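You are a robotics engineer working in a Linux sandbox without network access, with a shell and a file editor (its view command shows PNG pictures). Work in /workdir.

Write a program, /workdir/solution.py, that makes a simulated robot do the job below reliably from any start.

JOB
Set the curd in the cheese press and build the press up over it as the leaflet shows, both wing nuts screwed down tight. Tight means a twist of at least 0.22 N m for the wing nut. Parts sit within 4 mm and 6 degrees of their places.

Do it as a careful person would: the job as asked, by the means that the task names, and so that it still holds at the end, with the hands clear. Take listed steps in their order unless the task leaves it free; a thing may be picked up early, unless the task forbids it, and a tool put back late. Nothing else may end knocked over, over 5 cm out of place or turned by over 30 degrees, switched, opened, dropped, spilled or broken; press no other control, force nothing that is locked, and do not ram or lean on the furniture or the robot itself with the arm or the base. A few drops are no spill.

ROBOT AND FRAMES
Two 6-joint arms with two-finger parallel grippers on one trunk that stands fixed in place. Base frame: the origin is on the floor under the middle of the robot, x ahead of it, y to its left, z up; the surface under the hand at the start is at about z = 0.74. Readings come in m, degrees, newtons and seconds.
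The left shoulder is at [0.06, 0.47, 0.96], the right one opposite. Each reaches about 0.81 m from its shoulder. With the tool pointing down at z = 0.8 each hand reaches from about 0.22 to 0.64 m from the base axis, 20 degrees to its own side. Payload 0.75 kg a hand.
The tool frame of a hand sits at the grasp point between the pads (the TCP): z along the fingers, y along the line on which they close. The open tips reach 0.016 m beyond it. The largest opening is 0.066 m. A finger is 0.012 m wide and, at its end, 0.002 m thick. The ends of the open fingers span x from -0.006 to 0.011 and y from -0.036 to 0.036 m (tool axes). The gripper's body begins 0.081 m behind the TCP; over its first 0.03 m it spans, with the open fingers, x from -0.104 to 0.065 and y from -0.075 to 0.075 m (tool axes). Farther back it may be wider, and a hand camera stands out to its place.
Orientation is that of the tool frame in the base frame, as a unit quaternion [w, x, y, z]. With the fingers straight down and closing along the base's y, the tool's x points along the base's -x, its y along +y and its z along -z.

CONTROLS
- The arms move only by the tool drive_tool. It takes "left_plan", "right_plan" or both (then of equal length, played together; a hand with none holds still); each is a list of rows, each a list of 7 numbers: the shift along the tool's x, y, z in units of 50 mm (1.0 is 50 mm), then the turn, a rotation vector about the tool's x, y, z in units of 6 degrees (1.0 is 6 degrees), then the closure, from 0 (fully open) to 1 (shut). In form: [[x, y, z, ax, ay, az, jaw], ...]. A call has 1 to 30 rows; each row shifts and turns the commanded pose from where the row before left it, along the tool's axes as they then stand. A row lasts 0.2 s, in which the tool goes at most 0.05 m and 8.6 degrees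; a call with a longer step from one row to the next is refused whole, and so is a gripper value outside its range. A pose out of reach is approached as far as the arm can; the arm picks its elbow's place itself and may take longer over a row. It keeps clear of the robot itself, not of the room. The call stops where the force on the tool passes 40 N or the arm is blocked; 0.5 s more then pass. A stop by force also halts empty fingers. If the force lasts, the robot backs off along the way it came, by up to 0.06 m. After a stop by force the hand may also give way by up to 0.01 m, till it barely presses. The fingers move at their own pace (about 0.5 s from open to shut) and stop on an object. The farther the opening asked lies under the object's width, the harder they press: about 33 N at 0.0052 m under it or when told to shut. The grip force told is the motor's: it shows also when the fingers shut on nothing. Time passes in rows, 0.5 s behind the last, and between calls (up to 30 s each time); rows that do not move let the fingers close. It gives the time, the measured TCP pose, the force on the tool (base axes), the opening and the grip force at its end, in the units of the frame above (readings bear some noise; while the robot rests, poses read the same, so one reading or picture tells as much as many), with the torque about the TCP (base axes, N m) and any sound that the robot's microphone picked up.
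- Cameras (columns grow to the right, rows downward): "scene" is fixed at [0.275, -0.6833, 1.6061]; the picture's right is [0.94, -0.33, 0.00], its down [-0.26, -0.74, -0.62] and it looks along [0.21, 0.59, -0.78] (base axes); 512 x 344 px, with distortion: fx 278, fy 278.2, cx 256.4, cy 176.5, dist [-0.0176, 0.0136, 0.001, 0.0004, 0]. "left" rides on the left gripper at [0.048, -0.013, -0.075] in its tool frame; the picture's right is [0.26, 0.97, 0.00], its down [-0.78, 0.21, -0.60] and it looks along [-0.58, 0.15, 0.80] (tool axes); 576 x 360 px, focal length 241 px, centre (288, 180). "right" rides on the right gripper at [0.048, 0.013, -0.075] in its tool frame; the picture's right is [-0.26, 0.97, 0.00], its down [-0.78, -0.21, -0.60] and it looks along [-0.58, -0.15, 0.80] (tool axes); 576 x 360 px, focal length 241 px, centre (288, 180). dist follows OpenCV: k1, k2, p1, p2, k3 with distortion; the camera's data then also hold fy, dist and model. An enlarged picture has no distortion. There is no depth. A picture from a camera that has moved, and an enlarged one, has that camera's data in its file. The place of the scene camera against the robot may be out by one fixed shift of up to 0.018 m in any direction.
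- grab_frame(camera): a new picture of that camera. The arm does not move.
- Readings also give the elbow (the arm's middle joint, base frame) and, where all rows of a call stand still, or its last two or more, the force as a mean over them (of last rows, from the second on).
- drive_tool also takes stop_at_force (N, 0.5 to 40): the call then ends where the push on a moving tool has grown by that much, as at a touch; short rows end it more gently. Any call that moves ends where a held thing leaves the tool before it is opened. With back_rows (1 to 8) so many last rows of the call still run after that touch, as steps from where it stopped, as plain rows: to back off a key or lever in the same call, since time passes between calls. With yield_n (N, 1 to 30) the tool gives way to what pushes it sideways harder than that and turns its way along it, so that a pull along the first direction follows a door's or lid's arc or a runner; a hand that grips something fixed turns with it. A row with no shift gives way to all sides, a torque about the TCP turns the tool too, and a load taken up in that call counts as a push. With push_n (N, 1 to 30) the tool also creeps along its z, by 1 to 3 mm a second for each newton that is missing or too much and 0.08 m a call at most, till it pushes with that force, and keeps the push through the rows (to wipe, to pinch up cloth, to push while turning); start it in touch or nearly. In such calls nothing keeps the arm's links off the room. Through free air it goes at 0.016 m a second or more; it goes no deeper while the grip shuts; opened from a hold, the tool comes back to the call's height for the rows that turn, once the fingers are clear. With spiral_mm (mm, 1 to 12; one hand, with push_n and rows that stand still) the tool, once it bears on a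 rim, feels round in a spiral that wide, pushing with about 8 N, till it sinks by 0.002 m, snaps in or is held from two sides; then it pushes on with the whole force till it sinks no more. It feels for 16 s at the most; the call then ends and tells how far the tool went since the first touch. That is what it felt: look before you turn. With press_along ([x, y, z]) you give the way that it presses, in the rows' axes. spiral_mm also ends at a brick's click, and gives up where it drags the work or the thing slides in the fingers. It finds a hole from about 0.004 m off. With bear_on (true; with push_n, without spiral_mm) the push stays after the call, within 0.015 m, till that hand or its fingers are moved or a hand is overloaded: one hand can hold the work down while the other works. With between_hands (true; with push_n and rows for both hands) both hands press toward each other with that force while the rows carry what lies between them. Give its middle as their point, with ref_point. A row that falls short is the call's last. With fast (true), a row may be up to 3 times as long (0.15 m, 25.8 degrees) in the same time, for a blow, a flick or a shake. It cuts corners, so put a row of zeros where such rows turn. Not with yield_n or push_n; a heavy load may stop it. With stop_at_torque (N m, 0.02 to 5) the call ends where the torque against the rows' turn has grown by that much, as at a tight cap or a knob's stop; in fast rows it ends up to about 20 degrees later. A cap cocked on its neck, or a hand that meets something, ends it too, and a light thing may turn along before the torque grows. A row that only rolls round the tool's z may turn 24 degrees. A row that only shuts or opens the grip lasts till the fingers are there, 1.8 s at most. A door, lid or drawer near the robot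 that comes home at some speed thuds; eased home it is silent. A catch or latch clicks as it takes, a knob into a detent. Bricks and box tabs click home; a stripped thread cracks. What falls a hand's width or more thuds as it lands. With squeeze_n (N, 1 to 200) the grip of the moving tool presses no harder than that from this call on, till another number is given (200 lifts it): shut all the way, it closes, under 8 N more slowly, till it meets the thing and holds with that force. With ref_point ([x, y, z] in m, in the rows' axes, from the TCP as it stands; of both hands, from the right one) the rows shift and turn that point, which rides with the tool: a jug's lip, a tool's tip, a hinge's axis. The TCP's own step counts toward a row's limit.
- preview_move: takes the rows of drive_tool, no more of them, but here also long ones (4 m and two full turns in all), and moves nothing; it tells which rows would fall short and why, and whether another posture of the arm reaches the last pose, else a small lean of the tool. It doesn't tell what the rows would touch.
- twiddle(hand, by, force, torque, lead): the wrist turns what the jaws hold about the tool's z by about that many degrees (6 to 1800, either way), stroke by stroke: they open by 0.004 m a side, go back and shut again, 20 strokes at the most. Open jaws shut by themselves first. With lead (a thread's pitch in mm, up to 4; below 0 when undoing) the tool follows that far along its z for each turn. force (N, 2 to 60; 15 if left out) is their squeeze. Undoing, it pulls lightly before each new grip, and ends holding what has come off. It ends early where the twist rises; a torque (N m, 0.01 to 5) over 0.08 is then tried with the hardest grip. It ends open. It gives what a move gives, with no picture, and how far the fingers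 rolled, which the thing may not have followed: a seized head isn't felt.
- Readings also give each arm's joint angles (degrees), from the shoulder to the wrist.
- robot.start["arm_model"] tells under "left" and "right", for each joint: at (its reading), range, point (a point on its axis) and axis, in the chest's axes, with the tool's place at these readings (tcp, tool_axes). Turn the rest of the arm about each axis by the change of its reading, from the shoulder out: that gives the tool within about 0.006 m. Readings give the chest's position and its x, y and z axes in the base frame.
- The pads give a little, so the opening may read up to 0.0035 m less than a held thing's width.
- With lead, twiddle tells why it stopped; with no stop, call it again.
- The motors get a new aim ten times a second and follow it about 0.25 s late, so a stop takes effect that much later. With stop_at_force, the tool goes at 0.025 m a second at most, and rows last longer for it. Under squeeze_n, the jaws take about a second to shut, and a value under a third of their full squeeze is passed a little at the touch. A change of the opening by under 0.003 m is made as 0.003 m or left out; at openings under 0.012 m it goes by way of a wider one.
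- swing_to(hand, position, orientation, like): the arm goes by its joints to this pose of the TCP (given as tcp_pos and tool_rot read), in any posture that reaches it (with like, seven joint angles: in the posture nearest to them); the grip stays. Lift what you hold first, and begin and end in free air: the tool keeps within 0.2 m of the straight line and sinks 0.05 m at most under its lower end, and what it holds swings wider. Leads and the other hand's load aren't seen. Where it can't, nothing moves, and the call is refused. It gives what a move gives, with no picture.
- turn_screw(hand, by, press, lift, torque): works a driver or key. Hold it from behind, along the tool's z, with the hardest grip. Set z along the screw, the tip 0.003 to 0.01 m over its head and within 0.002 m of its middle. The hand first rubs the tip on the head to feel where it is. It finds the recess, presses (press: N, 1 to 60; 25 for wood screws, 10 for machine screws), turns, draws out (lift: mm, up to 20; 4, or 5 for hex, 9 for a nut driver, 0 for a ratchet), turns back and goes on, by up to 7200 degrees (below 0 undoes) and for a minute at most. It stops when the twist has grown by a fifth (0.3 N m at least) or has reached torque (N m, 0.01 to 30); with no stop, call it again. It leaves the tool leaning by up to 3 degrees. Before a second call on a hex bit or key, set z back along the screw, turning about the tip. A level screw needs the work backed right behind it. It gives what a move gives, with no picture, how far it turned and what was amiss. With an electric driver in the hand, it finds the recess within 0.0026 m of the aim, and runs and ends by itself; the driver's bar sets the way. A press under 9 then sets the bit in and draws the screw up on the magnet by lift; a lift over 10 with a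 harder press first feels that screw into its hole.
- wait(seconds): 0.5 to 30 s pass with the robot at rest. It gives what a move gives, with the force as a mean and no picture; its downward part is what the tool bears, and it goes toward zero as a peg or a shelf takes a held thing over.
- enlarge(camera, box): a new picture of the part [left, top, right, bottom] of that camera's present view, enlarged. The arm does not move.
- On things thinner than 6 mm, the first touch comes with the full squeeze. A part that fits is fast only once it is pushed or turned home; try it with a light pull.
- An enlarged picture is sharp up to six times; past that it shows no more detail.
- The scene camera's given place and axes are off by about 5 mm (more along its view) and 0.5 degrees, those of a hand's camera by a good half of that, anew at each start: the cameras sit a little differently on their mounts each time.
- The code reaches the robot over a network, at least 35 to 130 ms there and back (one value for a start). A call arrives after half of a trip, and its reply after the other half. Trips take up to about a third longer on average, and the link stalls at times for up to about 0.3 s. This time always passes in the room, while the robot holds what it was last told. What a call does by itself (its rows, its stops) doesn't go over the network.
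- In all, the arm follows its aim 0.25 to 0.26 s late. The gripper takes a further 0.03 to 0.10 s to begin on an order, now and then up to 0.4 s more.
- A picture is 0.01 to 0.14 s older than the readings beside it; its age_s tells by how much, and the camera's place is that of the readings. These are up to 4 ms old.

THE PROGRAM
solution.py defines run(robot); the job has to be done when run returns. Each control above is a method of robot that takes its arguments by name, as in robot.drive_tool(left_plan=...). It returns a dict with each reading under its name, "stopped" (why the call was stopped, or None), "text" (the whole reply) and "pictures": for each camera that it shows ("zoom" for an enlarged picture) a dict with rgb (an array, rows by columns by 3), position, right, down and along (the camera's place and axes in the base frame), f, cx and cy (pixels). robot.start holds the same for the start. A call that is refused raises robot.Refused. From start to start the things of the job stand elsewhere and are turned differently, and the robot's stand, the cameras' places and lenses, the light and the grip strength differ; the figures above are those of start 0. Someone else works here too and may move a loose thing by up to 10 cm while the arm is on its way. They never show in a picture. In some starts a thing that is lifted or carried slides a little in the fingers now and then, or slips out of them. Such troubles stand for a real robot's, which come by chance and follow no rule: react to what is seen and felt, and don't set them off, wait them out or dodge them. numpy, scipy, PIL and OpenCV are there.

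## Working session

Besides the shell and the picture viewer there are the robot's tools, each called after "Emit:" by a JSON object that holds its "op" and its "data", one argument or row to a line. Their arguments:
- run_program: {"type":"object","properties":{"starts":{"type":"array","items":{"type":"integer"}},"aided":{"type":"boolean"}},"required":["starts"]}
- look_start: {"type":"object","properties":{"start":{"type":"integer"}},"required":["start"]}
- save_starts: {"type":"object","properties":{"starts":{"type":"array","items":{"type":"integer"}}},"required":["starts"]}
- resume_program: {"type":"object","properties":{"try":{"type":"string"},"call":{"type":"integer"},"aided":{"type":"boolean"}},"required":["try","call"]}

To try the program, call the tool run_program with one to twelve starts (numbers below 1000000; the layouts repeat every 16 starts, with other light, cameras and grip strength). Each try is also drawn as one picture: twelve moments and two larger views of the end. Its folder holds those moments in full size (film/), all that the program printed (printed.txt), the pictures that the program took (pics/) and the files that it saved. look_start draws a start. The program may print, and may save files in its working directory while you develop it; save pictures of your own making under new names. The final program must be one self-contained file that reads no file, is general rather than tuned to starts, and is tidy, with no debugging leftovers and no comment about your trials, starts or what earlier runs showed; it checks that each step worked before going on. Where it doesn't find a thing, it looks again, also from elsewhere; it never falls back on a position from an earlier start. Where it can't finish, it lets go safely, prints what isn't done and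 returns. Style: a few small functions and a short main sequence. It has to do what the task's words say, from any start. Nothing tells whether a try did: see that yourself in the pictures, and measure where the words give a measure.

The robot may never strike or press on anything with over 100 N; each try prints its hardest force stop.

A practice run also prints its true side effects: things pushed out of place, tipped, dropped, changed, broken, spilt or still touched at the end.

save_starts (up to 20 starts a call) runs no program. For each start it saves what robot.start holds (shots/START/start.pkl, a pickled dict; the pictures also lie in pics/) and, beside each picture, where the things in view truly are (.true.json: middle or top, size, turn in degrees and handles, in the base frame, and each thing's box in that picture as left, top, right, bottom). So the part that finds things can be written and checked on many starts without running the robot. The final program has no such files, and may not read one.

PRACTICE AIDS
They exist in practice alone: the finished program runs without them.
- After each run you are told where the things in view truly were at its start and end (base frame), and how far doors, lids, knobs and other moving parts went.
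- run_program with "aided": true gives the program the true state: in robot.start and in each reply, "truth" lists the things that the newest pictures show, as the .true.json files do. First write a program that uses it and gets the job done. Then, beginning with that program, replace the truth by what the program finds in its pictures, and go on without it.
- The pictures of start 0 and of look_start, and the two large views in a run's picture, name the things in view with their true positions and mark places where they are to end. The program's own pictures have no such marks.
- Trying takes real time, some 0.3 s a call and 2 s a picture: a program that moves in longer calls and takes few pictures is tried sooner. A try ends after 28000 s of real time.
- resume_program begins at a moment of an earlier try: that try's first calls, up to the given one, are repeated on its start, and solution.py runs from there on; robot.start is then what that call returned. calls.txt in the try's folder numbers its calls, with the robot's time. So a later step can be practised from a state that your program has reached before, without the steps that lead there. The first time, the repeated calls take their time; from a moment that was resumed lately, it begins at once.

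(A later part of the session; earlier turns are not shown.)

```bash
cd /workdir; cat src/e_arm.py src/f_cal.py src/g_plan.py
```

```text
# ---------------------------------------------------------------- an arm

# What sets the true hand apart from its readings: offsets of the six joints (degrees), a shift of the shoulder,
# and a step of the camera on its mount.
FLAW_SPREAD = np.r_[1.5, 1.5, 1.5, 3, 3, 3, 3 * MM, 3 * MM, 1 * MM, [5 * MM] * 3, [0.25] * 3]


def play(angles):
    """How far each joint trails its aim, through friction."""
    return np.array([0.33, 0.4 + 0.45 * abs(math.sin(math.radians(angles[1]))), 0.33, 0.1, 0.12, 0.15])


def in_steps(shoulder, corners, stride):
    """Joint angles along straight lines between the corners, so close that the tool goes a stride (m) at most."""
    path = []
    for start, end in zip(corners, corners[1:]):
        poses = links(shoulder, np.linspace(start, end, 9))[-1]
        spins = Rotation.from_matrix(poses[1:, :3, :3] @ np.swapaxes(poses[:-1, :3, :3], 1, 2)).magnitude()
        count = 8 * max(length(np.diff(poses[:, :3, 3], axis=0)).max() / stride, np.degrees(spins).max() / min(300 * stride + 2, 7 + 30 * stride))
        path.extend(np.linspace(start, end, int(count) + 2)[1:])


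class Arm:
    """One arm with its gripper and camera. Poses and angles are true ones, unless they are called readings."""

    def __init__(self, robot, side):
        self.robot, self.side, self.flaws, self.sightings = robot, side, 0 * FLAW_SPREAD, []
        self.closure, self.load, self.sag, self.ways = 0.0, None, np.zeros(6), np.zeros(6)
        self.read(robot.start)
        self.aim = self.readings

    def read(self, reply):
        pose = shift(*reply[self.side + "_tcp_pos"])
        pose[:3, :3] = Rotation.from_quat(np.roll(reply[self.side + "_tool_rot"], -1)).as_matrix()
        self.readings, self.opening = angles_for(SHOULDERS[self.side], pose), reply[self.side + "_opening"]
        self.force, self.torque = (np.array(reply[self.side + name]) for name in ("_force", "_torque"))
        self.reply = reply

    @property
    def shoulder(self):
        return SHOULDERS[self.side] + self.flaws[6:9]

    @property
    def angles(self):
        return self.readings + self.flaws[:6]

    @property
    def pose(self):
        return links(self.shoulder, self.angles)[-1]

    def camera(self, readings, flaws):
        tool = links(SHOULDERS[self.side] + flaws[6:9], readings + flaws[:6])[-1]
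        return tool @ nudged(camera_mount(self.side), flaws[9:])

    def send(self, orders, **options):
        """Plays rows, each given as joint readings to aim at and a closure. Tells whether nothing stopped the arm."""
        for first in range(0, len(orders), 30):
            rows = []
            for aim, self.closure in orders[first:first + 30]:
                before, after = links(self.shoulder, np.array([self.aim, aim]))[-1]
                step = step_between(np.eye(4), inverse(before) @ after).round(7)
                rows.append([float(value) for value in (*step[:3] / 0.05, *step[3:] / 6, self.closure)])
                self.aim = aim
            self.read(self.robot.drive_tool(**{self.side + "_plan": rows}, **options))
            if self.reply["stopped"]:
                self.aim = self.readings
                if self.load and "left the tool" in self.reply["stopped"]:
                    kind, self.load = self.load[0].kind, None
                    raise Trouble(f"the {kind} slipped out of the fingers")
                return False
        return True

    def drive(self, corners, stride, learn=0.7, **options):
        """Goes through the corners (joint angles), each joint's aim leading it by its play.
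        Of what it misses them by, it takes a share for the arm's sag; in touch with things that share is to be 0."""
        corners = np.array(corners) - self.flaws[:6]
        corners[:, 2] = np.maximum(corners[:, 2], 11)
        aims, reached = [self.aim], self.readings
        for wanted in in_steps(self.shoulder, [self.readings, *corners], stride):
            moves = abs(wanted - reached) > 0.04
            self.ways, reached = np.where(moves, np.sign(wanted - reached), self.ways), np.where(moves, wanted, reached)
            aims.append(reached + self.ways * play(reached) - self.sag)
        aims = [aim for pair in zip(aims, aims[1:]) for aim in in_steps(self.shoulder, pair, 0.048)]
        done = self.send([(aim, self.closure) for aim in aims], **options)
        if done:
            self.sag = np.clip(self.sag + learn * (self.readings - reached), -3, 3)
        return done

    def glide(self, poses, stride=0.01, **options):
        """Goes in straight lines from where the tool is through the poses."""
        path = []
        for start, end in zip([self.pose, *poses], poses):
            step = step_between(start, end)
            count = int(max(length(step[:3]) / stride, length(step[3:]) / 4)) + 1
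            path += [nudged(start, step * part / count) for part in range(1, count + 1)]
        corners = angles_for(self.shoulder, np.array(path))
        if abs(np.diff(corners, axis=0, prepend=[self.angles])).max() > 40:
            raise Trouble(f"the {self.side} wrist would have to flip")
        return self.drive(corners, 0.02, **options)

    def settle(self, pose, within=0.7 * MM):
        """Brings the tool to the pose in free air, most exactly in the level."""
        for learn in (0.8, 0.6, 0.4, 0.4, 0.3, 0.3, 0.3, 0.3):
            self.glide([pose], 0.006, learn=learn)
            if length(step_between(self.pose, pose) * [1, 1, 0.4, 0.4 * MM, 0.4 * MM, 0.3 * MM]) < within:
                break

    def grip(self, opening, **options):
        self.closure = 1 - min(opening / 0.066, 1)
        self.read(self.robot.drive_tool(**{self.side + "_plan": [[0] * 6 + [self.closure]] * 2}, **options))

    def view(self, points=None):
        """A picture, enlarged round the points if some are given."""
        camera = self.camera(self.readings, self.flaws)
        if points is None:
            picture = self.robot.grab_frame(camera=self.side)["pictures"][self.side]
        else:
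            local = apply(inverse(camera), points)
            pixels = FRAME / 2 + FOCAL * local[:, :2] / np.maximum(local[:, 2:], 0.02)
            low, high = np.clip([pixels.min(0), pixels.max(0)], 0, FRAME)
            size = FRAME * np.clip(((high - low) / FRAME).max(), 1 / 6, 0.95)
            corner = np.clip((low + high - size) / 2, 0, FRAME - size)
            picture = self.robot.enlarge(camera=self.side, box=[int(v) for v in (*corner, *corner + size)])["pictures"]["zoom"]
        return View(picture, camera, [(fingers(self.opening) + knuckles(self.opening), self.pose, 1.5 * MM)])


# ---------------------------------------------------------------- measuring the arms' flaws

def sight_base(view, guess, doubt):
    """The base's pose in one view, if the guess is up to doubt (degrees) off; also its knowledge and match."""
    starts = [start for spin, rise in itertools.product(np.linspace(-doubt, doubt, 5), (-3, 0, 3))
              for start in slide(PLATE, shift(0, 0, rise * doubt * MM) @ guess @ turn(Z, spin), view, view.focal * doubt / 40, 2)]
    spread, fits = spread_of(5 * doubt, 5 * doubt, doubt, doubt), []
    for _, pose in best(starts, 4):
        pose, _ = refine(PLATE, pose, [view], spread, guess, (8, 6, 4, 3, 2))
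        pose, knowledge = refine(BASE, pose, [view], spread, guess, (8, 6, 5, 4, 3, 2, 2))
        fits.append((match(BASE, pose, [view])[0], pose, knowledge))
    return best(fits)[0]


def sight_fingers(view, tool, opening):
    """The tool's pose as the fingers show it in one view; also its knowledge and match."""
    solids, view.screens = fingers(opening), [(knuckles(opening), tool, 3 * MM)]
    ray = unit(place_of(tool) - view.eye)
    starts = [slide(solids, shift(*ray * depth) @ tool, view, view.focal / 9)[0] for depth in np.arange(-12, 13, 2) * MM]
    fits = [refine(solids, pose, [view], spread_of(5, 5, 0.4, 0.4), tool) for _, pose in best(starts, 3)]
    return best([(match(solids, pose, [view])[0], pose, knowledge) for pose, knowledge in fits])[0]


def note_sighting(arm, view, pose, knowledge, of_base):
    doubt = np.linalg.inv(knowledge + np.eye(6)) + spread_of(0.3, 0.3, 0.1, 0.1) ** 2
    arm.sightings.append((of_base, arm.readings, view.camera, pose, np.linalg.cholesky(np.linalg.inv(doubt)).T))


def calibrate(arms, base):
    """Finds the arms' flaws and the base's pose that explain all sightings best. Gives the pose and each misfit."""
    def unpack(values):
        return (values[3:].reshape(len(arms), -1) * FLAW_SPREAD,
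                shift(*place_of(base)[:2] + 0.1 * values[:2], TABLE) @ turn(Z, heading(base) + 30 * values[2]))

    def misfits(values):
        flaws, pose = unpack(values)
        for arm, own in zip(arms, flaws):
            cameras = arm.camera(np.array([sighting[1] for sighting in arm.sightings]).reshape(-1, 6), own)
            for (of_base, _, believed, seen, weight), camera in zip(arm.sightings, cameras):
                relative = inverse(camera) @ pose if of_base else inverse(nudged(camera_mount(arm.side), own[9:]))
                yield weight @ step_between(seen, believed @ relative)

    fit = optimize.least_squares(lambda values: np.concatenate([values, *misfits(values)]),
                                 np.zeros(3 + len(arms) * len(FLAW_SPREAD)), loss="soft_l1", ftol=1e-4)
    flaws, pose = unpack(fit.x)
    for arm, own in zip(arms, flaws):
        arm.flaws = own
    return pose, length(np.array(list(misfits(fit.x))))


# ---------------------------------------------------------------- the scene, and ways through it

FURNITURE = [([box((-400, 175), (-700, 700), (0, 835)), *(Tube(85, 835, 1000, at=(60, y)) for y in (-470, 470))], np.eye(4))]
BACK, LIFT, REGRIP = 0.05, 0.035, 3


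class Thing:
    """A part, or something that is only in the way."""

    def __init__(self, kind, pose):
        self.kind, self.pose, self.solids, self.fitted = kind, pose, SHAPES[kind], False


def arm_balls(arm, angles, openings, load=None):
    """For some postures: middles and radii of balls that fill the hand, the forearm and the hand's load."""
    balls, poses = hand_balls(arm.side), links(arm.shoulder, angles)
    if load:
        points = apply(load[1], outer_points(load[0].kind))
        balls = np.r_[balls, np.c_[points, np.zeros((len(points), 2))]]
    hand = balls[:, :3] + np.reshape(openings, (-1, 1, 1)) * balls[:, 4:] * Y
    hand = hand @ np.swapaxes(poses[5][:, :3, :3], 1, 2) + poses[5][:, None, :3, 3]
    forearm = poses[2][:, None, :3, 3] - np.linspace(0, FOREARM, 7)[:, None] * poses[2][:, None, :3, 2]
    return np.concatenate([hand, forearm], 1), np.r_[balls[:, 3], [45 * MM] * 7]


@functools.cache
def outer_points(kind):
    """Points on a part's edges, about a centimetre apart."""
    points = np.concatenate([points for solid in SHAPES[kind] for points, _ in solid.edges(X, 5 * MM)])
    return points[np.unique((points / (10 * MM)).round(), axis=0, return_index=True)[1]]


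def gaps(middles, radii, things):
    """For each set of balls, the least distance to the things and to the robot's stand (0.05 m at most)."""
    gap = np.full(middles.shape[:-1], 0.05)
    for solids, pose in FURNITURE + [(thing.solids, thing.pose) for thing in things]:
        local = apply(inverse(pose), middles)
        low, high = bounds(solids)
        near = ((local > low - 0.09) & (local < high + 0.09)).all(-1)
        for solid in solids:
            gap[near] = np.minimum(gap[near], solid.distance(local[near]) - np.broadcast_to(radii, gap.shape)[near])
    return gap.min(-1)


def strain(angles):
    """How awkward postures are: 0 for easy ones, infinite for those that will not do."""
    _, shoulder, elbow, roll, pitch, spin = np.moveaxis(angles, -1, 0)
    room = np.stack([shoulder + 60, 76 - shoulder, elbow - 14, 155 - elbow, 110 - abs(roll), pitch - 18, 122 - pitch,
                     168 - abs(spin)], -1)
    return np.where(room.min(-1) > 0, (np.maximum(1 - room / 15, 0) ** 2).sum(-1) + (abs(roll) + abs(spin) / 3) / 300, np.inf)


def room(arm, angles, things):
    """For some postures: how far the arm and its load keep from the things and the table."""
    middles, radii = arm_balls(arm, angles, arm.opening, arm.load)
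    things = [thing for thing in things if not (arm.load and thing is arm.load[0])]
    return np.minimum(gaps(middles, radii, things), (middles[..., 2] - radii).min(-1) - TABLE)


def route(arm, goal, things, margin):
    """Corners (joint angles) of a way to the goal that keeps the margin wherever its ends allow, or None."""
    def clear(start, end):
        path = in_steps(arm.shoulder, [start, end], 0.012)
        away = length(links(arm.shoulder, path)[-1][:, None, :3, 3] - ends[:, :3, 3])
        return (room(arm, path, things) > np.minimum((room_at_ends - 3 * MM + 0.15 * away).min(1), margin)).all()

    ends = links(arm.shoulder, np.array([arm.angles, goal]))[-1]
    room_at_ends, chance = room(arm, np.array([arm.angles, goal]), things), np.random.default_rng(0)
    shifts = [*np.outer(np.arange(0.04, 0.33, 0.04), Z), *chance.uniform((-0.15, -0.15, 0), (0.1, 0.15, 0.35), (40, 3))]
    stops = angles_for(arm.shoulder, np.array([shift(*by) @ end for end in ends for by in shifts]))
    stops[:, 2] = np.maximum(stops[:, 2], 16)
    stops = np.r_[[arm.angles, goal], stops[np.isfinite(strain(stops)) & (room(arm, stops, things) > margin)]]
    costs, checked = length((stops[:, None] - stops) * [1, 1, 0.7, 0.3, 0.3, 0.1]) + 5, set()
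    for _ in range(250):
        before, way = csgraph.dijkstra(costs, indices=0, return_predecessors=True)[1], [1]
        while way[0] > 0:
            way.insert(0, before[way[0]])
        if way[0] < 0:
            break
        blocked = next((leg for leg in zip(way, way[1:]) if leg not in checked and not clear(*stops[list(leg)])), None)
        if blocked is None:
            return stops[way[1:]]
        checked.update(itertools.takewhile(lambda leg: leg != blocked, zip(way, way[1:])))
        costs[blocked] = np.inf
    return None


# ---------------------------------------------------------------- grips

# The tool's pose in a part's frame, the part's width between the fingers, the opening to come with, and a drawback.
Grip = collections.namedtuple("Grip", "pose width opening drawback")


def leaning(point, depth, width, most, drawback=0.0, frame=np.eye(4)):
    """Grips that shut along the frame's y on a point that lies depth behind the tips (mm), at leans up to the most."""
    return [Grip(shift(*np.array(point) * MM) @ frame @ turn(Y, 180 + lean) @ shift(-3.7 * MM, 0, (depth - 16) * MM),
                 width * MM, (width + 12) * MM, drawback + (lean / 45) ** 2) for lean in range(-most, most + 1, 10)]


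GRIPS = {"dish": leaning((0, 68.2, 16), 8, 3.7, 50),
         "hoop": leaning((0, 47, 65), 9, 4, 50),
         "follower": leaning((0, 0, 22), 6, 20, 40),
         "block": leaning((0, 0, 35), 9, 43, 60),
         "bar": [grip for x in (-50, -25, 0, 25, 50) for grip in leaning((x, 0, 10.5), 6, 34, 50, abs(x) / 100)],
         "spring": leaning((0, 0, 28), 7, 18, 90),
         "washer": leaning((0, 0, 1.5), 4, 26, 60),
         "nut": [*leaning((0, 0, 15.5), 4, 41, 90), *leaning((0, 0, 15.5), 1.5, 41, 90, 2),
                 *leaning((5.5, 0, 5.5), 3.5, 11, 50, 2, turn(Y, 90) @ turn(Z, 90))]}


def look_alikes(kind, pose):
    """The poses in which a part fills the same space."""
    spins = [turn(Z, angle) for angle in range(0, 360, 180 if kind in ("bar", "nut") else 15)]
    flips = [np.eye(4)] + [shift(0, 0, 40 * MM) @ turn(X, 180)] * (kind == "spring")
    return np.array([pose @ flip @ spin for flip in flips for spin in spins])


def tool_costs(arm, tools, openings, back, rise, things):
    """How awkward tool poses are, if the hand needs room to come from back along its axis and to go up by rise."""
    angles = angles_for(arm.shoulder, np.array([tools, *(tools @ shift(0, 0, -back * part) for part in (0.5, 1)),
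                                                *(shift(0, 0, rise * part) @ tools for part in (0.5, 1))]))
    costs = strain(angles).max(0) + np.where((np.ptp(angles, axis=0).max(-1) < 70) & (abs(tools[..., 2, 1]) < 0.6), 0, np.inf)
    fit = np.isfinite(costs)
    if fit.any():
        middles, radii = arm_balls(arm, angles[:, fit].reshape(-1, 6), np.tile(np.broadcast_to(openings, fit.shape)[fit], len(angles)))
        gap = gaps(middles, radii, things).reshape(len(angles), -1).min(0)
        above = (middles[..., 2] - radii).min(-1)[:len(gap)] - TABLE
        costs[fit] += np.where((gap > 0.5 * MM) & (above > -1.5 * MM), 2 * np.exp(-abs(gap) / (5 * MM)), np.inf)
        costs[fit] += np.maximum(1 - above / MM, 0) + 5 * tools[fit][:, 2, 1] ** 2
    return costs


def holding_costs(arm, kind, pose, back, rise, things, grips):
    """For each grip: how awkward it is to hold a part with it at the pose, and the tool's pose for that."""
    tools = look_alikes(kind, pose) @ np.array([grip.pose for grip in grips])[:, None]
    costs = tool_costs(arm, tools, [[grip.opening] for grip in grips], back, rise, things)
    return costs.min(1), tools[np.arange(len(grips)), costs.argmin(1)]


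def lying(kind, spot, yaw):
    """A part's pose on its side on the table."""
    low, high = bounds(SHAPES[kind])
    return shift(*spot[:2], spot[2] + high[0]) @ turn(Z, yaw) @ turn(Y, 90) @ shift(0, 0, -(low[2] + high[2]) / 2)


def resting_places(kind, things):
    """Poses on free spots of the table, where a part can be gripped anew."""
    reach = length(outer_points(kind)[:, :2]).max()
    spots = np.array(list(itertools.product(np.arange(0.22 + reach, 0.56, 0.02), np.arange(-0.44, 0.45, 0.02), [TABLE])))
    spots = spots[gaps(spots[:, None] + 10 * MM * Z, reach, things) > 20 * MM]
    chosen = []
    for home in [(0.3, 0), (0.36, -0.3), (0.36, 0.3)] * 3 + [(0.3, 0)] * 4:
        if len(spots):
            chosen.append(spots[length(spots[:, :2] - home).argmin()])
            spots = spots[length(spots - chosen[-1]) > 0.05]
    return [shift(*spot) @ turn(Z, yaw) for spot in chosen for yaw in range(0, 180, 30 if kind in ("bar", "nut") else 180)] + [
        lying(kind, spot, yaw) for spot in chosen[:6] for yaw in range(0, 360, 45) if kind == "nut"]


def next_move(arms, thing, goal, rise, things):
    """The first of the easiest moves that bring a part to the goal: the arm, its grip and the part's next pose."""
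    grips, others = GRIPS[thing.kind], [other for other in things if other is not thing]
    drawbacks = np.tile([grip.drawback for grip in grips], len(arms))

    def costs_at(pose, *needs):
        return np.concatenate([holding_costs(arm, thing.kind, pose, *needs, grips)[0] for arm in arms])

    first, places, costs = costs_at(thing.pose, BACK, LIFT, things), [goal], [costs_at(goal, 0, rise, others)]
    if (first + drawbacks + costs[0]).min() > REGRIP + 2:
        places += resting_places(thing.kind, others)
        costs += [costs_at(pose, BACK, LIFT, others) for pose in places[1:]]
    costs, to_go = np.array(costs), np.r_[0, np.full(len(places) - 1, np.inf)]
    for _ in range(3):
        to_go[1:] = (costs[1:] + drawbacks + (costs + to_go[:, None]).min(0)).min(1) + REGRIP
    totals = first + drawbacks + costs + to_go[:, None]
    if not np.isfinite(totals.min()):
        raise Trouble(f"no hand can take the {thing.kind} to its place")
    place, choice = np.unravel_index(totals.argmin(), totals.shape)
    return arms[choice // len(grips)], grips[choice % len(grips)], places[place]
```

```bash
cd /workdir; cat src/h_move.py src/i_fit.py src/j_nuts.py
```

```text
# ---------------------------------------------------------------- moving and looking

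class Bench:
    """The arms and all that is known to stand on the table."""

    def __init__(self, robot):
        self.arms, self.things, self.base = [Arm(robot, side) for side in SHOULDERS], [], None


def travel(bench, arm, angles):
    """Moves the arm by a clear way, the slower the narrower that is."""
    for margin in (0.03, 0.017, 0.009):
        way = route(arm, angles, bench.things, margin)
        if way is not None:
            if arm.drive(np.repeat(way, 2, axis=0), 1.2 * margin):
                return
            break
    raise Trouble(f"the {arm.side} arm found no clear way")


def park(bench, arm):
    pose = shift(0.3, 0.9 * SHOULDERS[arm.side][1], 1.09) @ turn(Y, 180)
    if length(place_of(pose) - place_of(arm.pose)) > 0.03:
        travel(bench, arm, angles_for(arm.shoulder, pose))


def go(bench, arm, pose):
    """Takes the tool to a pose, when the other arm has made room."""
    park(bench, next(other for other in bench.arms if other is not arm))
    travel(bench, arm, angles_for(arm.shoulder, pose))


def vantages(bench, arm, point, distances, count):
    """Tool poses, unlike each other, from which the arm's camera has a free view of the point."""
    chance = np.random.default_rng(1)
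    along = -unit(Z + chance.uniform(-0.9, 0.9, (800, 3)) * [1, 1, 0])
    right = unit(np.cross(along, chance.normal(size=(800, 3))))
    cameras = np.tile(np.eye(4), (800, 1, 1))
    cameras[:, :3] = np.stack([right, np.cross(along, right), along, point - along * chance.uniform(*distances, (800, 1))], -1)
    tools = cameras @ inverse(camera_mount(arm.side) @ turn(X, 14))
    angles = angles_for(arm.shoulder, tools)
    sight = point - along[:, None] * np.linspace(0.03, distances[0], 12)[:, None]
    free = gaps(sight, 0, [thing for thing in bench.things if length(place_of(thing.pose) - point) > 0.06]) > 0.012
    costs, chosen = strain(angles) + np.where((room(arm, angles, bench.things) > 0.03) & free, 1 + along[:, 2], np.inf), []
    while len(chosen) < count and np.isfinite(costs.min()):
        chosen.append(costs.argmin())
        apart = length(np.c_[(angles - angles[chosen[-1]]) / 150, 2 * (along - along[chosen[-1]])])
        costs += 3 * np.exp(-apart ** 2)
    return tools[chosen]


def corners_of(solids, pose, margin=0.0):
    low, high = bounds(solids)
    return apply(pose, list(itertools.product(*zip(low - margin, high + margin))))


def look(bench, arm, points, *subjects):
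    """An enlarged view of the points, in which all but the subjects count as screens."""
    view = arm.view(points)
    if arm.load:
        arm.load[0].pose = arm.pose @ arm.load[1]
    view.screens += [(thing.solids, thing.pose, 2 * MM) for thing in bench.things if thing not in subjects]
    return view


def locate(solids, guess, views, spread):
    """The match and the pose of solids that lie within about the spread of the guess."""
    radius = 2 * length(spread[:3]).max() * views[-1].focal / length(place_of(guess) - views[-1].eye)
    starts = [pose for _, pose in slide(solids, guess, views[-1], max(radius, 6), 3)] + [guess]
    fits = [refine(solids, pose, views, spread, guess, (12, 8, 6, 4, 3, 2, 2))[0] for pose in starts]
    return best([(match(solids, pose, views)[0], pose) for pose in fits])[0]


def about_middle(thing, motion):
    """The part's pose after a motion in its own axes, about its middle."""
    middle = shift(*np.mean(bounds(thing.solids), axis=0))
    return thing.pose @ middle @ motion @ inverse(middle)


def examine(bench, thing):
    """Measures a loose part from two sides, close up. Gives its match."""
    low, high = bounds(thing.solids)
    middle, near = apply(thing.pose, (low + high) / 2), 0.15 + 0.5 * length(high - low)
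    arms = sorted(bench.arms, key=lambda arm: length(arm.shoulder - middle))
    views = []
    for arm, tool in itertools.islice(((arm, tool) for arm in arms for tool in vantages(bench, arm, middle, (near, near + 0.1), 2)), 2):
        go(bench, arm, tool)
        views.append(look(bench, arm, corners_of(thing.solids, thing.pose, 0.015), thing))
    rolls = (-20, 0, 20) if thing.kind == "nut" else (0,)
    fits = [locate(thing.solids, about_middle(thing, turn(Z, roll)), views, spread_of(4, 2, 5, 6)) for roll in rolls if views]
    score, thing.pose = best([(0, thing.pose), *fits])[0]
    return score


def measure_arms(bench):
    """Calibrates each arm and its camera on its own fingers and on the press's base."""
    base = bench.base
    for arm in bench.arms:
        park(bench, arm)
        for opening in (0.04, 0.05, 0.066):
            arm.grip(opening)
            view = arm.view(apply(arm.pose, np.array([(x, y, z) for x in (-15, 15) for y in (-50, 50) for z in (-10, 30)]) * MM))
            score, pose, knowledge = sight_fingers(view, arm.pose, arm.opening)
            if score > 0.4:
                note_sighting(arm, view, pose, knowledge, False)
        for tool in vantages(bench, arm, apply(base.pose, 0.05 * Z), (0.27, 0.45), 10):
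            go(bench, arm, tool)
            count = sum(sighting[0] for sighting in arm.sightings)
            view = look(bench, arm, corners_of(BASE, base.pose, 0.03 if count < 2 else 0.01), base)
            score, pose, knowledge = sight_base(view, base.pose, 6 if count < 3 else 3)
            if score > 0.5:
                note_sighting(arm, view, pose, knowledge, True)
                base.pose, _ = calibrate([other for other in bench.arms if other.sightings], base.pose)


# ---------------------------------------------------------------- taking and setting down

def tool_for(bench, arm, thing, pose, back, rise, grip):
    """The easiest tool pose that has a part in the grip at the pose."""
    around = [other for other in bench.things if other is not thing or pose is thing.pose]
    (cost,), (tool,) = holding_costs(arm, thing.kind, pose, back, rise, around, [grip])
    if not np.isfinite(cost):
        raise Trouble(f"the grip on the {thing.kind} does not suit")
    return tool


def take(bench, arm, thing, grip):
    """Grips a part, after a last look at it, and lifts it."""
    tool = tool_for(bench, arm, thing, thing.pose, BACK, LIFT, grip)
    arm.grip(grip.opening)
    go(bench, arm, tool @ shift(0, 0, -BACK))
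    for back in (0.02, 0.012):
        view = look(bench, arm, corners_of(thing.solids, thing.pose, 0.012), thing)
        score, pose = locate(thing.solids, thing.pose, [view], spread_of(4, 1, 0.5, 4))
        if score < 0.35:
            raise Trouble(f"the {thing.kind} is not where it was")
        if thing.kind not in ("bar", "nut"):
            pose = pose @ turn(Z, -step_between(np.eye(4), inverse(thing.pose) @ pose)[5])
        tool, thing.pose = pose @ inverse(thing.pose) @ tool, pose
        arm.settle(tool @ shift(0, 0, -back), 1.5 * MM)
    arm.glide([tool], 0.006, learn=0)
    off = step_between(np.eye(4), inverse(tool) @ arm.pose) * [1, 0, 1, 0, 1, 0]
    arm.grip(0, squeeze_n=200)
    if abs(arm.opening - grip.width + 1.5 * MM) > 3.5 * MM:
        let_go(arm, grip.opening, LIFT)
        raise Trouble(f"the fingers missed the {thing.kind}")
    arm.load = thing, inverse(grip.pose @ nudged(np.eye(4), off))
    arm.glide([shift(0, 0, LIFT + 0.005) @ tool])


def let_go(arm, opening, rise):
    tool = arm.pose
    arm.grip(opening)
    arm.load = None
    arm.glide([shift(0, 0, rise) @ tool])


def look_at_load(bench, arm, also=()):
    """Measures how the part lies in the hand, in a view that also shows the given points."""
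    thing, held = arm.load
    guess, axes = arm.pose @ held, arm.pose[:3, :3]
    view = look(bench, arm, np.array([*corners_of(thing.solids, guess, 0.005), *also]), thing)
    shifts, spins = axes * [1.5, 0.5, 1.5] * MM, axes * [1, 5, 1]
    swings = np.cross(np.radians(spins.T), place_of(guess) - apply(arm.pose, 0.012 * Z)).T
    score, thing.pose = locate(thing.solids, guess, [view], np.block([[shifts, swings], [0 * spins, spins]]))
    arm.load = thing, inverse(arm.pose) @ thing.pose
    return view


# ---------------------------------------------------------------- building the press

# A part's place on the base (mm): along the rods' line, the height of its foot, and the height at which it meets its guide.
Step = collections.namedtuple("Step", "kind x foot entry guide")
STEPS = [Step("dish", 0, 26, 35, "base"), Step("hoop", 0, 30, 35, "dish"), Step("follower", 0, 78, 105, "hoop"),
         Step("block", 0, 92, 110, "follower"), Step("bar", 0, 137, ROD_TOP, "base"),
         *(Step("spring", x, 155, ROD_TOP, "base") for x in (ROD_X, -ROD_X)), Step("bar", 0, 195, ROD_TOP, "base"),
         *(Step("washer", x, 213, ROD_TOP, "base") for x in (ROD_X, -ROD_X)),
         *(Step("nut", x, 223, ROD_TOP, "base") for x in (ROD_X, -ROD_X))]
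HOVER, PECK, LEDGE = 0.024, 0.007, 206


def guide_of(bench, step):
    return next(thing for thing in bench.things if thing.kind == step.guide)


def at_height(bench, step, height):
    """The part's pose on its way to its place, with its foot at the height (mm)."""
    spot = apply(guide_of(bench, step).pose, step.x * MM * X)
    return shift(*spot[:2], TABLE + height * MM) @ turn(Z, heading(bench.base.pose))


def peephole(bench, arm, tool, points):
    """A pose somewhat above the tool's, from which the camera looks down on the points past the load and the fingers."""
    thing, held = arm.load
    across = (0, -0.02, 0.02, -0.04, 0.04)
    poses = np.array([shift(*by) @ tool for by in itertools.product(across, across, (HOVER, 0.045, 0.065))])
    angles = angles_for(arm.shoulder, poses)
    costs = 0.2 * strain(angles) + np.where(room(arm, angles, bench.things) > 0.01, 0, np.inf)
    costs += 8 * length(poses[:, :3, 3] - place_of(tool))
    for index, pose in enumerate(poses):
        camera = pose @ camera_mount(arm.side)
        eye, local = place_of(camera), apply(inverse(camera), points)
        seen = (abs(FOCAL * local[:, :2]) < 0.45 * FRAME * local[:, 2:]).all(1)
        seen &= ~hidden(thing.solids, pose @ held, points, eye, 3 * MM) & ~hidden(fingers(arm.opening), pose, points, eye, 3 * MM)
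        costs[index] -= 3 * seen.mean() + unit(eye - points.mean(0))[2]
    return poses[costs.argmin()]


def find_mouth(bench, arm, grip, step):
    """Brings the load near its guide and looks at both. Gives the part's pose where it is to meet the guide."""
    (thing, held), guide = arm.load, guide_of(bench, step)
    mouth = tool_for(bench, arm, thing, at_height(bench, step, step.entry), 0, HOVER, grip._replace(pose=inverse(held))) @ held
    points = apply(guide.pose, outer_points(guide.kind))
    apart = np.min([solid.distance(apply(inverse(mouth), points)) for solid in thing.solids], axis=0)
    points = points[apart < 0.02]
    go(bench, arm, peephole(bench, arm, mouth @ inverse(held), points))
    look_at_load(bench, arm)
    view = look(bench, arm, np.r_[points + 8 * MM, points - 8 * MM], guide)
    score, pose = locate(guide.solids, guide.pose, [view], spread_of(2, 0.5, 0.01, 0.01 if step.x else 0.3))
    if score < 0.3:
        raise Trouble(f"the {guide.kind} is not where it was")
    return pose @ inverse(guide.pose) @ mouth


def sink(bench, arm, pose):
    """Lowers the load to a pose. Gives how far its highest corner stays above that."""
    thing, held = arm.load
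    arm.glide([pose @ inverse(held)], 0.004, learn=0)
    look_at_load(bench, arm); print('  sink', round((pose[2, 3] - TABLE) * 1e3), step_between(pose, thing.pose) * U, arm.force, 'call', CALLS[0])
    return (corners_of(thing.solids, thing.pose) - corners_of(thing.solids, pose))[:, 2].max()


def work_in(bench, arm, mouth):
    """Pecks at the likeliest spots round the mouth until the load sinks in. Gives the mouth where it turned out to be."""
    thing, grid = arm.load[0], np.arange(-4, 4.1, 0.2) * MM
    offsets = np.stack(np.meshgrid(grid, grid), -1)
    belief = np.exp(-0.5 * (length(offsets) / (1.2 * MM)) ** 2)
    for _ in range(16):
        aim = shift(*offsets.reshape(-1, 2)[ndimage.gaussian_filter(belief, 3).argmax()]) @ mouth
        arm.settle(shift(0, 0, 3 * MM) @ aim @ inverse(arm.load[1]))
        stuck = sink(bench, arm, shift(0, 0, -PECK) @ aim) > PECK - 2 * MM
        tried = (place_of(thing.pose) - place_of(mouth))[:2]
        if not stuck:
            return shift(*tried) @ mouth
        belief *= 1 - 0.85 * np.exp(-(length(offsets - tried) / MM) ** 4)
    raise Trouble(f"the {thing.kind} did not go in")


def seat(bench, arm, grip, step):
    """Works the load onto its guide, lowers it as far as it goes freely and the hand has room, and lets it go."""
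    thing = arm.load[0]
    mouth, height = find_mouth(bench, arm, grip, step), step.entry
    arm.glide([shift(0, 0, HOVER) @ mouth @ inverse(arm.load[1])])
    if step.entry - step.foot > 10:
        mouth, height = work_in(bench, arm, mouth), step.entry - PECK / MM
    else:
        arm.settle(shift(0, 0, 3 * MM) @ mouth @ inverse(arm.load[1]))
    if step.foot < LEDGE < step.entry:
        down = shift(0, 0, (LEDGE - step.entry) * MM)
        mouth, height = inverse(down) @ work_in(bench, arm, down @ mouth), LEDGE - PECK / MM
    others = [other for other in bench.things if other is not thing]
    for height in np.linspace(height, step.foot, int((height - step.foot) / 18) + 2)[1:]:
        pose = shift(0, 0, (height - step.entry) * MM) @ mouth
        if not np.isfinite(tool_costs(arm, (pose @ inverse(arm.load[1]))[None], grip.opening, 0, 0, others)[0]):
            print('  no room'); break
        if sink(bench, arm, pose) > PECK:
            break
    rise = place_of(mouth)[2] - place_of(thing.pose)[2] + HOVER
    thing.pose = shift(0, 0, (step.foot - step.entry) * MM) @ mouth
    let_go(arm, grip.opening, rise)


def set_down(bench, arm, grip, pose):
    """Puts the load on the table."""
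    thing, held = arm.load
    pose = tool_for(bench, arm, thing, pose, 0, LIFT, grip._replace(pose=inverse(held))) @ held
    go(bench, arm, shift(0, 0, LIFT) @ pose @ inverse(held))
    look_at_load(bench, arm)
    arm.settle(shift(0, 0, 6 * MM) @ pose @ inverse(arm.load[1]), 1.5 * MM)
    arm.glide([pose @ inverse(arm.load[1])], 0.003, learn=0); print('  set', step_between(pose, arm.pose @ arm.load[1]) * U, arm.force)
    thing.pose = pose
    let_go(arm, grip.opening, LIFT)


def fit_part(bench, step):
    thing = next(thing for thing in bench.things if thing.kind == step.kind and not thing.fitted)
    release = max(step.foot, min(step.entry, LEDGE) - PECK / MM)
    goal = at_height(bench, step, release)
    while True:
        if examine(bench, thing) < 0.35:
            raise Trouble(f"the {thing.kind} is not where it was")
        print('  examined', place_of(thing.pose) * 1e3, thing.pose[2, :3])
        arm, grip, pose = next_move(bench.arms, thing, goal, (step.entry - release) * MM + HOVER, bench.things)
        print(step.kind, arm.side, 'lean', round(180 - tilt(grip.pose)), (place_of(grip.pose) * 1e3).round(), 'final' if pose is goal else 'via', 'call', CALLS[0])
        take(bench, arm, thing, grip); print('  opening', arm.opening)
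        if pose is goal:
            break
        set_down(bench, arm, grip, pose)
    checkpoint(bench, 'held', grip=tuple(grip), step=STEPS.index(step))
    finish(bench, arm, grip, step)


def finish(bench, arm, grip, step):
    thing = arm.load[0]
    seat(bench, arm, grip, step)
    thing.fitted = True
    view = look(bench, arm, corners_of(thing.solids, thing.pose, 0.01), thing)
    score, pose = locate(thing.solids, thing.pose, [view], spread_of(1.5, 1, 1, 1))
    if score > 0.35:
        thing.pose = shift(*(place_of(pose) - place_of(thing.pose)) * [1, 1, 0]) @ thing.pose


# ---------------------------------------------------------------- screwing the nuts down

# The half-open fingers push the wings round like a pin spanner. The twist read includes up to 0.2 N m of friction.
SPANNER, CLEAR_OF_WINGS, WING_LEAD, STROKE_END, TWIST_READ = 0.024, 0.056, 31, 120, 0.7


def bearing(arm, point):
    x, y, _ = point - arm.shoulder
    return math.degrees(math.atan2(y, x))


def spanner_pose(arm, foot, lean, spin):
    """The tool's pose with its fingertips on either side of a nut's hub."""
    return (shift(*foot + 16 * MM * Z) @ turn(Z, bearing(arm, foot)) @ turn(Y, 180 - lean) @ turn(Z, spin)
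            @ shift(-2.7 * MM, 0, -7 * MM))


def spanner_arm(arms, foot):
    """The arm that reaches a nut with the least lean, and that lean; None if none does."""
    for lean, arm in itertools.product((0, 4, 8, 12, 15), arms):
        if angles_for(arm.shoulder, spanner_pose(arm, foot, lean, 0))[2] > 28:
            return arm, lean
    return None


def look_at_nut(bench, arm, nut):
    view = look(bench, arm, corners_of(nut.solids, nut.pose, 0.01), nut, bench.base)
    score, pose = best([locate(nut.solids, nut.pose @ turn(Z, angle), [view], spread_of(1, 1.5, 0.3, 8)) for angle in (0, -15, 15)])[0]
    if score < 0.3:
        raise Trouble("a nut is not to be seen on its rod")
    nut.pose = shift(*place_of(pose)) @ turn(Z, heading(pose))


def twist_home(arm):
    """Leans on the wings a little harder each time. Tells whether the nut stood the whole twist."""
    for lead in (1, 1.3, 1.6, 1.6, 1.9, 1.9, 2.2, 2.2):
        arm.drive([arm.angles + [0, 0, 0, 0, 0, lead]], 0.02, learn=0); print('    twist', lead, arm.angles[5], arm.torque, arm.force, arm.opening)
        if -arm.torque[2] * TORQUE_SIGN > TWIST_READ:
            return True
    return False


TORQUE_SIGN = -1


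def screw_down(bench, nut):
    """Turns a nut, half a turn at a stroke, until it is tight."""
    reach = spanner_arm(bench.arms, place_of(nut.pose))
    if not reach:
        raise Trouble("a nut is out of reach")
    arm, lean = reach
    arm.grip(CLEAR_OF_WINGS)
    go(bench, arm, shift(0, 0, 0.03) @ spanner_pose(arm, place_of(nut.pose), lean, 0))
    tight = False
    for stroke in range(26):
        look_at_nut(bench, arm, nut)
        foot = place_of(nut.pose); print('  stroke', stroke, arm.side, lean, 'foot', (foot - [0, 0, TABLE]) * 1e3, round(heading(nut.pose)))
        if tight:
            break
        start = (bearing(arm, foot) - heading(nut.pose) - 70 + 160) % 180 - 160
        poses = np.array([spanner_pose(arm, foot, lean, spin) for spin in np.linspace(start, STROKE_END, 16)])
        arm.drive(angles_for(arm.shoulder, poses[:1]), 0.03)
        arm.settle(poses[0], 1.2 * MM)
        arm.grip(SPANNER)
        tight = not arm.glide(poses[1:], learn=0, stop_at_torque=0.15) and twist_home(arm)
        nut.pose = shift(*foot) @ turn(Z, bearing(arm, foot) - arm.angles[5] - WING_LEAD)
        arm.drive([arm.angles - [0, 0, 0, 0, 0, 12]], 0.02, learn=0)
        arm.grip(CLEAR_OF_WINGS)
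    arm.glide([shift(0, 0, 0.035) @ arm.pose])
    if not tight or foot[2] > TABLE + 219 * MM:
        raise Trouble("a nut did not go down tight")
```

```bash
cd /workdir; cat tools/aid.py tools/dbg.py tools/x7.py tools/t7.py tools/fake.py tools/build.py tools/ed.py tools/lg.sh tools/mont.py tools/lay.py
```

```text
KINDS={'base':'base','dish':'dish','hoop':'hoop','follower':'follower','block':'block','bar':'bar','spring':'spring','washer':'washer','nut':'nut','board':'board','leaflet':'leaflet'}
def true_things(truth,nutsign=1):
    out=[]; seen=set()
    for t in truth:
        k=t['name'].split()[-1]; key=(k,tuple(t['centre']))
        if k not in KINDS or key in seen: continue
        seen.add(key); lo,hi=bounds(SHAPES[k])
        if k=='nut': T=shift(*t['centre'])@turn(Z,t['yaw']-90+(0 if nutsign>0 else 180))@turn(Y,t['tilt'])@shift(0,0,-.0103)
        elif t['tilt']>5: T=shift(*t['centre'])@turn(Z,t['yaw'])@turn(Y,t['tilt'])@shift(0,0,-hi[2]/2)
        else: T=shift(*t['centre'][:2],t['foot_top_z'][0])@turn(Z,t['yaw'])
        out.append(Thing(k,T))
    if not any(t.kind=='leaflet' for t in out): out.append(Thing('leaflet',shift(.78,-.3,TABLE)@turn(Z,-90)))
    return out
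# development only: logs every fit as an overlay picture
import pickle,time,os
np.set_printoptions(precision=2,suppress=True,linewidth=200)
N=[0]; U=np.array([1e3,1e3,1e3,1,1,1]); CALLS=[0]; LAST={}
def kind_of(solids): return next((k for k,s in SHAPES.items() if s is solids),'x%d'%len(solids))
def overlay(view,items,name):
    im=np.clip(view.colours,0,255).astype(np.uint8).copy()
    for k,(solids,pose) in enumerate(items):
        for u in view.outline(solids,pose,5)[1]:
            x,y=int(round(u[0])),int(round(u[1]))
            if 0<=y<im.shape[0] and 0<=x<im.shape[1]: im[y,x]=[(0,255,0),(255,0,255),(0,255,255)][k%3]
    N[0]+=1; cv2.imwrite('o%03d_%s.jpg'%(N[0],name),im[:,:,::-1],[1,92]); return N[0]
_locate=locate
def locate(solids,guess,views,spread,*a,**k):
    r=_locate(solids,guess,views,spread,*a,**k); n=overlay(views[-1],[(solids,r[1])],kind_of(solids))
    print('  o%d'%n,kind_of(solids),'match %.2f'%r[0],'step',step_between(guess,r[1])*U); return r
class Spy:
    def __init__(s,r): s.r=r; s.start=r.start; s.Refused=r.Refused; s.truth=r.start.get('truth')
    def __getattr__(s,n):
        def f(*a,**k):
            CALLS[0]+=1; o=getattr(s.r,n)(*a,**k); LAST['reply']=o
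            if o.get('truth') and o.get('pictures'): s.truth=o['truth']
            if o.get('stopped'): print('  STOPPED call',CALLS[0],n,o['stopped'])
            for w in('thud','click','crack','sound','heard'):
                if w in o['text'] : print('  SOUND call',CALLS[0],[l for l in o['text'].splitlines() if w in l][:1]); break
            return o
        return f
def report(robot,base_name='press base'):
    robot.grab_frame(camera='scene'); T=robot.truth; b=[t for t in T if t['name']==base_name]
    if not b: return
    b=b[0]; B=shift(*b['centre'][:2],TABLE)@turn(Z,b['yaw'])
    print('  TRUTH base',b['centre'],b['yaw'],b['tilt'],[(t['name'].split()[-1],(apply(inverse(B),[*t['centre'][:2],t['foot_top_z'][0]])*1e3).round().tolist(),t['tilt']) for t in T if t is not b and (abs(apply(inverse(B),t['centre'])[:2])<[.13,.085]).all()])
def checkpoint(bench,tag,**extra):
    arms=[{k:v for k,v in a.__dict__.items() if k not in('robot','reply','load')}|dict(load=a.load and (bench.things.index(a.load[0]),a.load[1])) for a in bench.arms]
    pickle.dump(dict(call=CALLS[0],arms=arms,things=[{k:v for k,v in t.__dict__.items() if k!='solids'} for t in bench.things],extra=extra),open('ck%04d_%s%s.pkl'%(CALLS[0],tag,extra.get('step','')),'wb'))
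def restore(robot):
    import base64; c=pickle.loads(base64.b64decode(CHECKPOINT)); bench=Bench(robot); CALLS[0]=c['call']
    for d in c['things']: t=Thing(d['kind'],d['pose']); t.__dict__.update(d); bench.things.append(t)
    bench.base=next(t for t in bench.things if t.kind=='base')
    for a,d in zip(bench.arms,c['arms']): a.__dict__.update(d); a.load=d['load'] and (bench.things[d['load'][0]],d['load'][1])
    return bench,c['extra']
_print=print
def print(*a):
    with open('log.txt','a') as f: _print(*a,file=f)
def ERROR(attempt): return np.eye(4)
def nut_sign(bench,arm,t):
    go(bench,arm,vantages(bench,arm,place_of(t.pose),(.16,.2),1)[0])
    v=look(bench,arm,corners_of(t.solids,t.pose,.02),t); c=shift(0,0,.0103)
    t.pose=best([locate(t.solids,t.pose@c@turn(X,a)@inverse(c),[v],spread_of(4,1,1,5)) for a in(0,90,180,270)])[0][1]
def survey_shots(robot,bench):
    shots=[]; slab=Thing('board',shift(0,0,TABLE)); slab.solids=[box((200,900),(-700,700),(0,85))]; bench.things.append(slab)
    for arm in bench.arms:
        sign=1 if arm.side=='left' else -1
        for x,y in((.3,.5),(.55,.5),(.55,.3),(.3,.3),(.3,.1),(.58,.1)):
            p=np.array([x,sign*y,TABLE]); keep=bench.things; bench.things=[t for t in keep if t is not slab]
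            T=[t for t in vantages(bench,arm,p,(.3,.38),4) if room(arm,angles_for(arm.shoulder,t[None]),[slab])[0]>.02][:2]; bench.things=keep
            for tool in T:
                try: go(bench,arm,tool)
                except Trouble as e: print(e); continue
                v=arm.view(p+np.array([(a,b,0) for a in(-.13,.13) for b in(-.13,.13)])); shots.append(dict(pic=LAST['reply']['pictures']['zoom'],camera=v.camera,tool=arm.pose,opening=arm.opening,aim=p))
    bench.things.remove(slab)
    for arm in bench.arms: park(bench,arm)
    scene=robot.grab_frame(camera='scene')['pictures']['scene']
    pickle.dump(dict(shots=shots,scene=scene,truth=robot.truth,base=bench.base.pose),open('survey.pkl','wb'))
def begin(robot):
    bench=Bench(robot)
    for arm in bench.arms:
        arm.drive([angles_for(arm.shoulder,shift(0,0,max(0,1.06-arm.pose[2,3]))@arm.pose)],.03); park(bench,arm)
    robot.grab_frame(camera='scene')
    bench.things=true_things(robot.truth); bench.base=base=[t for t in bench.things if t.kind=='base'][0]; B0=base.pose
    measure_arms(bench); print('calibrated',step_between(B0,base.pose)*U,CALLS)
    for t in bench.things:
        if t is not base: t.pose=base.pose@inverse(B0)@t.pose
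    for t in bench.things:
        if t.kind=='nut': nut_sign(bench,bench.arms[1],t)
    survey_shots(robot,bench)
    return bench
def aided_recover(robot,bench):
    for arm in bench.arms:
        if arm.load: return False
        arm.grip(.04); arm.glide([shift(0,0,.04)@arm.pose]); park(bench,arm)
    robot.grab_frame(camera='scene'); T=true_things(robot.truth); B=[t for t in T if t.kind=='base'][0].pose
    loose=[t for t in T if t.kind not in('base','board','leaflet') and t.pose[2,3]<.762]
    for t in loose: t.pose=bench.base.pose@inverse(B)@t.pose
    old=[t for t in bench.things if not t.fitted and t.kind not in('base','board','leaflet')]
    for t in loose:
        if not any(o.kind==t.kind and length(place_of(o.pose)-place_of(t.pose))<.012 for o in old):
            gone=[o for o in old if o.kind==t.kind and not any(u.kind==o.kind and length(place_of(o.pose)-place_of(u.pose))<.012 for u in loose)]
            if gone: bench.things.remove(gone[0]); old.remove(gone[0])
            bench.things.append(t); print('  refound',t.kind,place_of(t.pose),tilt(t.pose))
            if t.kind=='nut': nut_sign(bench,bench.arms[1],t)
    return True
def run(robot):
    robot=Spy(robot); t0=time.time(); k=0; left=8
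    if CHECKPOINT:
        bench,extra=restore(robot); k=extra['step']
        if 'grip' in extra: finish(bench,next(a for a in bench.arms if a.load),Grip(*extra['grip']),STEPS[k]); report(robot); k+=1
    else: bench=begin(robot); aided_recover(robot,bench)
    while k<len(STEPS) and left:
        try:
            if not any(t.kind==STEPS[k].kind and not t.fitted for t in bench.things): raise Trouble('no '+STEPS[k].kind)
            checkpoint(bench,'step',step=k); fit_part(bench,STEPS[k]); report(robot); k+=1
        except Trouble as e:
            print('TROUBLE',e); left-=1
            if not aided_recover(robot,bench): break
    checkpoint(bench,'step',step=k)
    try:
        nuts=[t for t in bench.things if t.kind=='nut' and t.fitted]
        for nut in nuts+nuts[:1]: screw_down(bench,nut); report(robot)
    except Trouble as e: print('TROUBLE',e)
    for arm in bench.arms: park(bench,arm)
    report(robot); print(CALLS,time.time()-t0)
from fake import *
load(); exec(open('aid.py').read())
U=np.array([1e3,1e3,1e3,1,1,1]); CALLS=[0]; ERROR=lambda a:np.eye(4); checkpoint=lambda *a,**k:None
class V: screens=[]
examine=lambda *a:1
Arm.view=lambda s,p=None:V(); locate=lambda solids,guess,*a,**k:(1,guess)
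_p=print; _take=take
def take(bench,arm,t,grip):
    global line
    line+='%s%d '%(arm.side[0].upper(),round(180-tilt(grip.pose))); og=arm.grip
    def gr(o,**k): robot.width=grip.width-.001 if o==0 else None; og(o,**k)
    arm.grip=gr; _take(bench,arm,t,grip); del arm.grip
for n in map(int,sys.argv[1:]):
    robot=Fake(n,globals()); bench=Bench(robot); t0=time.time(); line=f'{n}: '; print=lambda *a,**k:None
    play=lambda a:np.zeros(6)
    for arm in bench.arms:
        arm.drive([angles_for(arm.shoulder,shift(0,0,max(0,1.06-arm.pose[2,3]))@arm.pose)],.03); park(bench,arm)
    bench.things=true_things(truth(n)); bench.base=base=[t for t in bench.things if t.kind=='base'][0]
    for step in STEPS:
        c=[t for t in bench.things if t.kind==step.kind and not t.fitted]
        if not c: continue
        line+=step.kind+':'; robot.width=None
        try: fit_part(bench,step)
        except Trouble as e:
            line+='X(%s) '%str(e)[-12:]; c[0].fitted=True; c[0].pose=at_height(bench,step,step.foot)
            for arm in bench.arms: arm.load=None; arm.__dict__.pop('grip',None)
    _p(line,robot.calls,robot.rows,round(time.time()-t0),flush=True)
# kinematic stand-in: no physics, no pictures
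from dev import *
from lay import truth
class Fake:
    Refused=RuntimeError
    def __init__(s,n,G):
        s.G=G; s.start=pickle.load(open(f'/workdir/shots/{n%16}/start.pkl','rb')); s.r=dict(s.start); s.r['stopped']=None; s.r['text']=''; s.calls=0; s.rows=0; s.width=None; s.T={}
        for k in('left','right'):
            T=G['shift'](*s.r[k+'_tcp_pos']); T[:3,:3]=G['Rotation'].from_quat(np.roll(s.r[k+'_tool_rot'],-1)).as_matrix(); s.T[k]=T
    def drive_tool(s,left_plan=None,right_plan=None,**k):
        G=s.G; s.calls+=1
        for side,plan in(('left',left_plan),('right',right_plan)):
            if not plan: continue
            assert len(plan)<=30
            for r in plan:
                r=np.array(r,float); s.rows+=1
                assert np.linalg.norm(r[:3])<=1 and (np.linalg.norm(r[3:6])*6<=8.6 or (abs(r[5])<=4 and np.abs(r[3:5]).max()<1e-9)),r
                s.T[side]=s.T[side]@G['shift'](*r[:3]*.05)@G['turn'](r[3:6]*6,1)
            s.r[side+'_tcp_pos']=s.T[side][:3,3]; s.r[side+'_tool_rot']=np.roll(G['Rotation'].from_matrix(s.T[side][:3,:3]).as_quat(),1)
            s.r[side+'_opening']=max(.066*(1-r[6]),s.width or 0)
        return dict(s.r)
import glob,sys,base64
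args=[a for a in sys.argv[1:] if not a.endswith('.pkl')]; cks=[a for a in sys.argv[1:] if a.endswith('.pkl')]
src=''.join(open(f).read() for f in sorted(glob.glob('/workdir/src/*.py')))
for f in args: src+='\n\n'+open(f).read()
if args: src+='\nCHECKPOINT=%r\n'%(base64.b64encode(open(cks[0],'rb').read()) if cks else None)
open('/workdir/solution.py','w').write(src); compile(src,'solution.py','exec'); print(len(src.splitlines()),'lines')
def edit(p,*pairs):
    p='/workdir/'+p; s=open(p).read()
    for a,b in pairs:
        assert a in s,(p,a); s=s.replace(a,b)
    open(p,'w').write(s)
def between(p,a,b,new):
    p='/workdir/'+p; s=open(p).read(); i=s.index(a); j=s.index(b,i+1) if b else len(s); open(p,'w').write(s[:i]+new+s[j:])
#!/bin/bash
# lg.sh RUN PATTERN : log from the first line that matches, without overlays
f=/workdir/runs/$1/log.txt; [ -f $f ] || f=/workdir/runs/$1/printed.txt
grep -v '^\.$' $f | grep -v -E '^(left_|right_|time|chest)' | awk "/$2/{f=1} f" | grep -v -E "${3:-^  o[0-9]+ }" | sed -e "s/TRUTH base \(.*\) \[('dish'.*('block', [^)]*)/TRUTH \1/" -e 's/; the commanded pose is now the measured one//' -e 's/drive_tool stopped//' | cut -c1-260
import sys,glob
from PIL import Image, ImageDraw
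def mont(fs,out,cols=3,scale=1.0,label=True):
    ims=[Image.open(f).convert('RGB') if isinstance(f,str) else Image.fromarray(f) for f in fs]
    w=int(max(i.width for i in ims)*scale); h=int(max(i.height for i in ims)*scale)
    rows=(len(ims)+cols-1)//cols
    W=Image.new('RGB',(w*min(cols,len(ims)),h*rows))
    for i,(im,f) in enumerate(zip(ims,fs)):
        if scale!=1: im=im.resize((int(im.width*scale),int(im.height*scale)),Image.LANCZOS)
        if label: ImageDraw.Draw(im).text((3,3),f.split('/')[-1] if isinstance(f,str) else str(i),fill=(0,255,255))
        W.paste(im,((i%cols)*w,(i//cols)*h))
    W.save(out)
if __name__=='__main__':
    cols=int(sys.argv[1]); scale=float(sys.argv[2])
    mont(sys.argv[3:],'/workdir/pics/m.png',cols,scale)
from dev import *
load('a')
def truth(n):
    T={}
    for c in('scene','left','right'):
        for t in json.load(open(f'/workdir/shots/{n}/pics/000_{c}.true.json'))['things']: T[(t['name'],tuple(t['centre']))]=t
    return list(T.values())
if __name__=='__main__':
  ims=[]
  for n in range(16):
    im=np.full((300,480,3),255,np.uint8); P=lambda p:(int(240-p[1]*400),int(360-p[0]*400))
    for y in(.47,-.47): cv2.circle(im,P((.06,y)),int(.55*400),(180,220,180),1)
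    for t in truth(n):
        T=shift(*t['centre'])@turn(Z,t['yaw']); a,b=np.array(t['size'][:2])/2; k=t['name'].split()[-1]
        col={'base':(150,0,0),'nut':(0,0,255),'spring':(255,0,255),'washer':(200,150,0),'board':(120,120,120),'leaflet':(0,160,0)}.get(k,(0,0,0))
        if k in('dish','hoop','follower','block','spring','washer'): cv2.circle(im,P(t['centre']),int(a*400),col,1)
        else: cv2.polylines(im,[np.array([P(apply(T,[x*a,y*b,0])) for x,y in((-1,-1),(1,-1),(1,1),(-1,1))])],True,col,1)
        if k=='base':
            for x in(-.096,.096): cv2.circle(im,P(apply(T,[x,0,0])),2,col,-1)
        if t['tilt'] not in(0,90) or (k=='nut' and t['centre'][2]>.75): print(n,t['name'],t['centre'],t['tilt'],t['foot_top_z'])
    cv2.line(im,P((.2,.6)),P((.2,-.6)),(0,0,0)); cv2.putText(im,str(n),(5,30),0,.8,(0,0,0),2); ims.append(im)
  mont(ims,'/workdir/pics/m.png',4,label=False)
```

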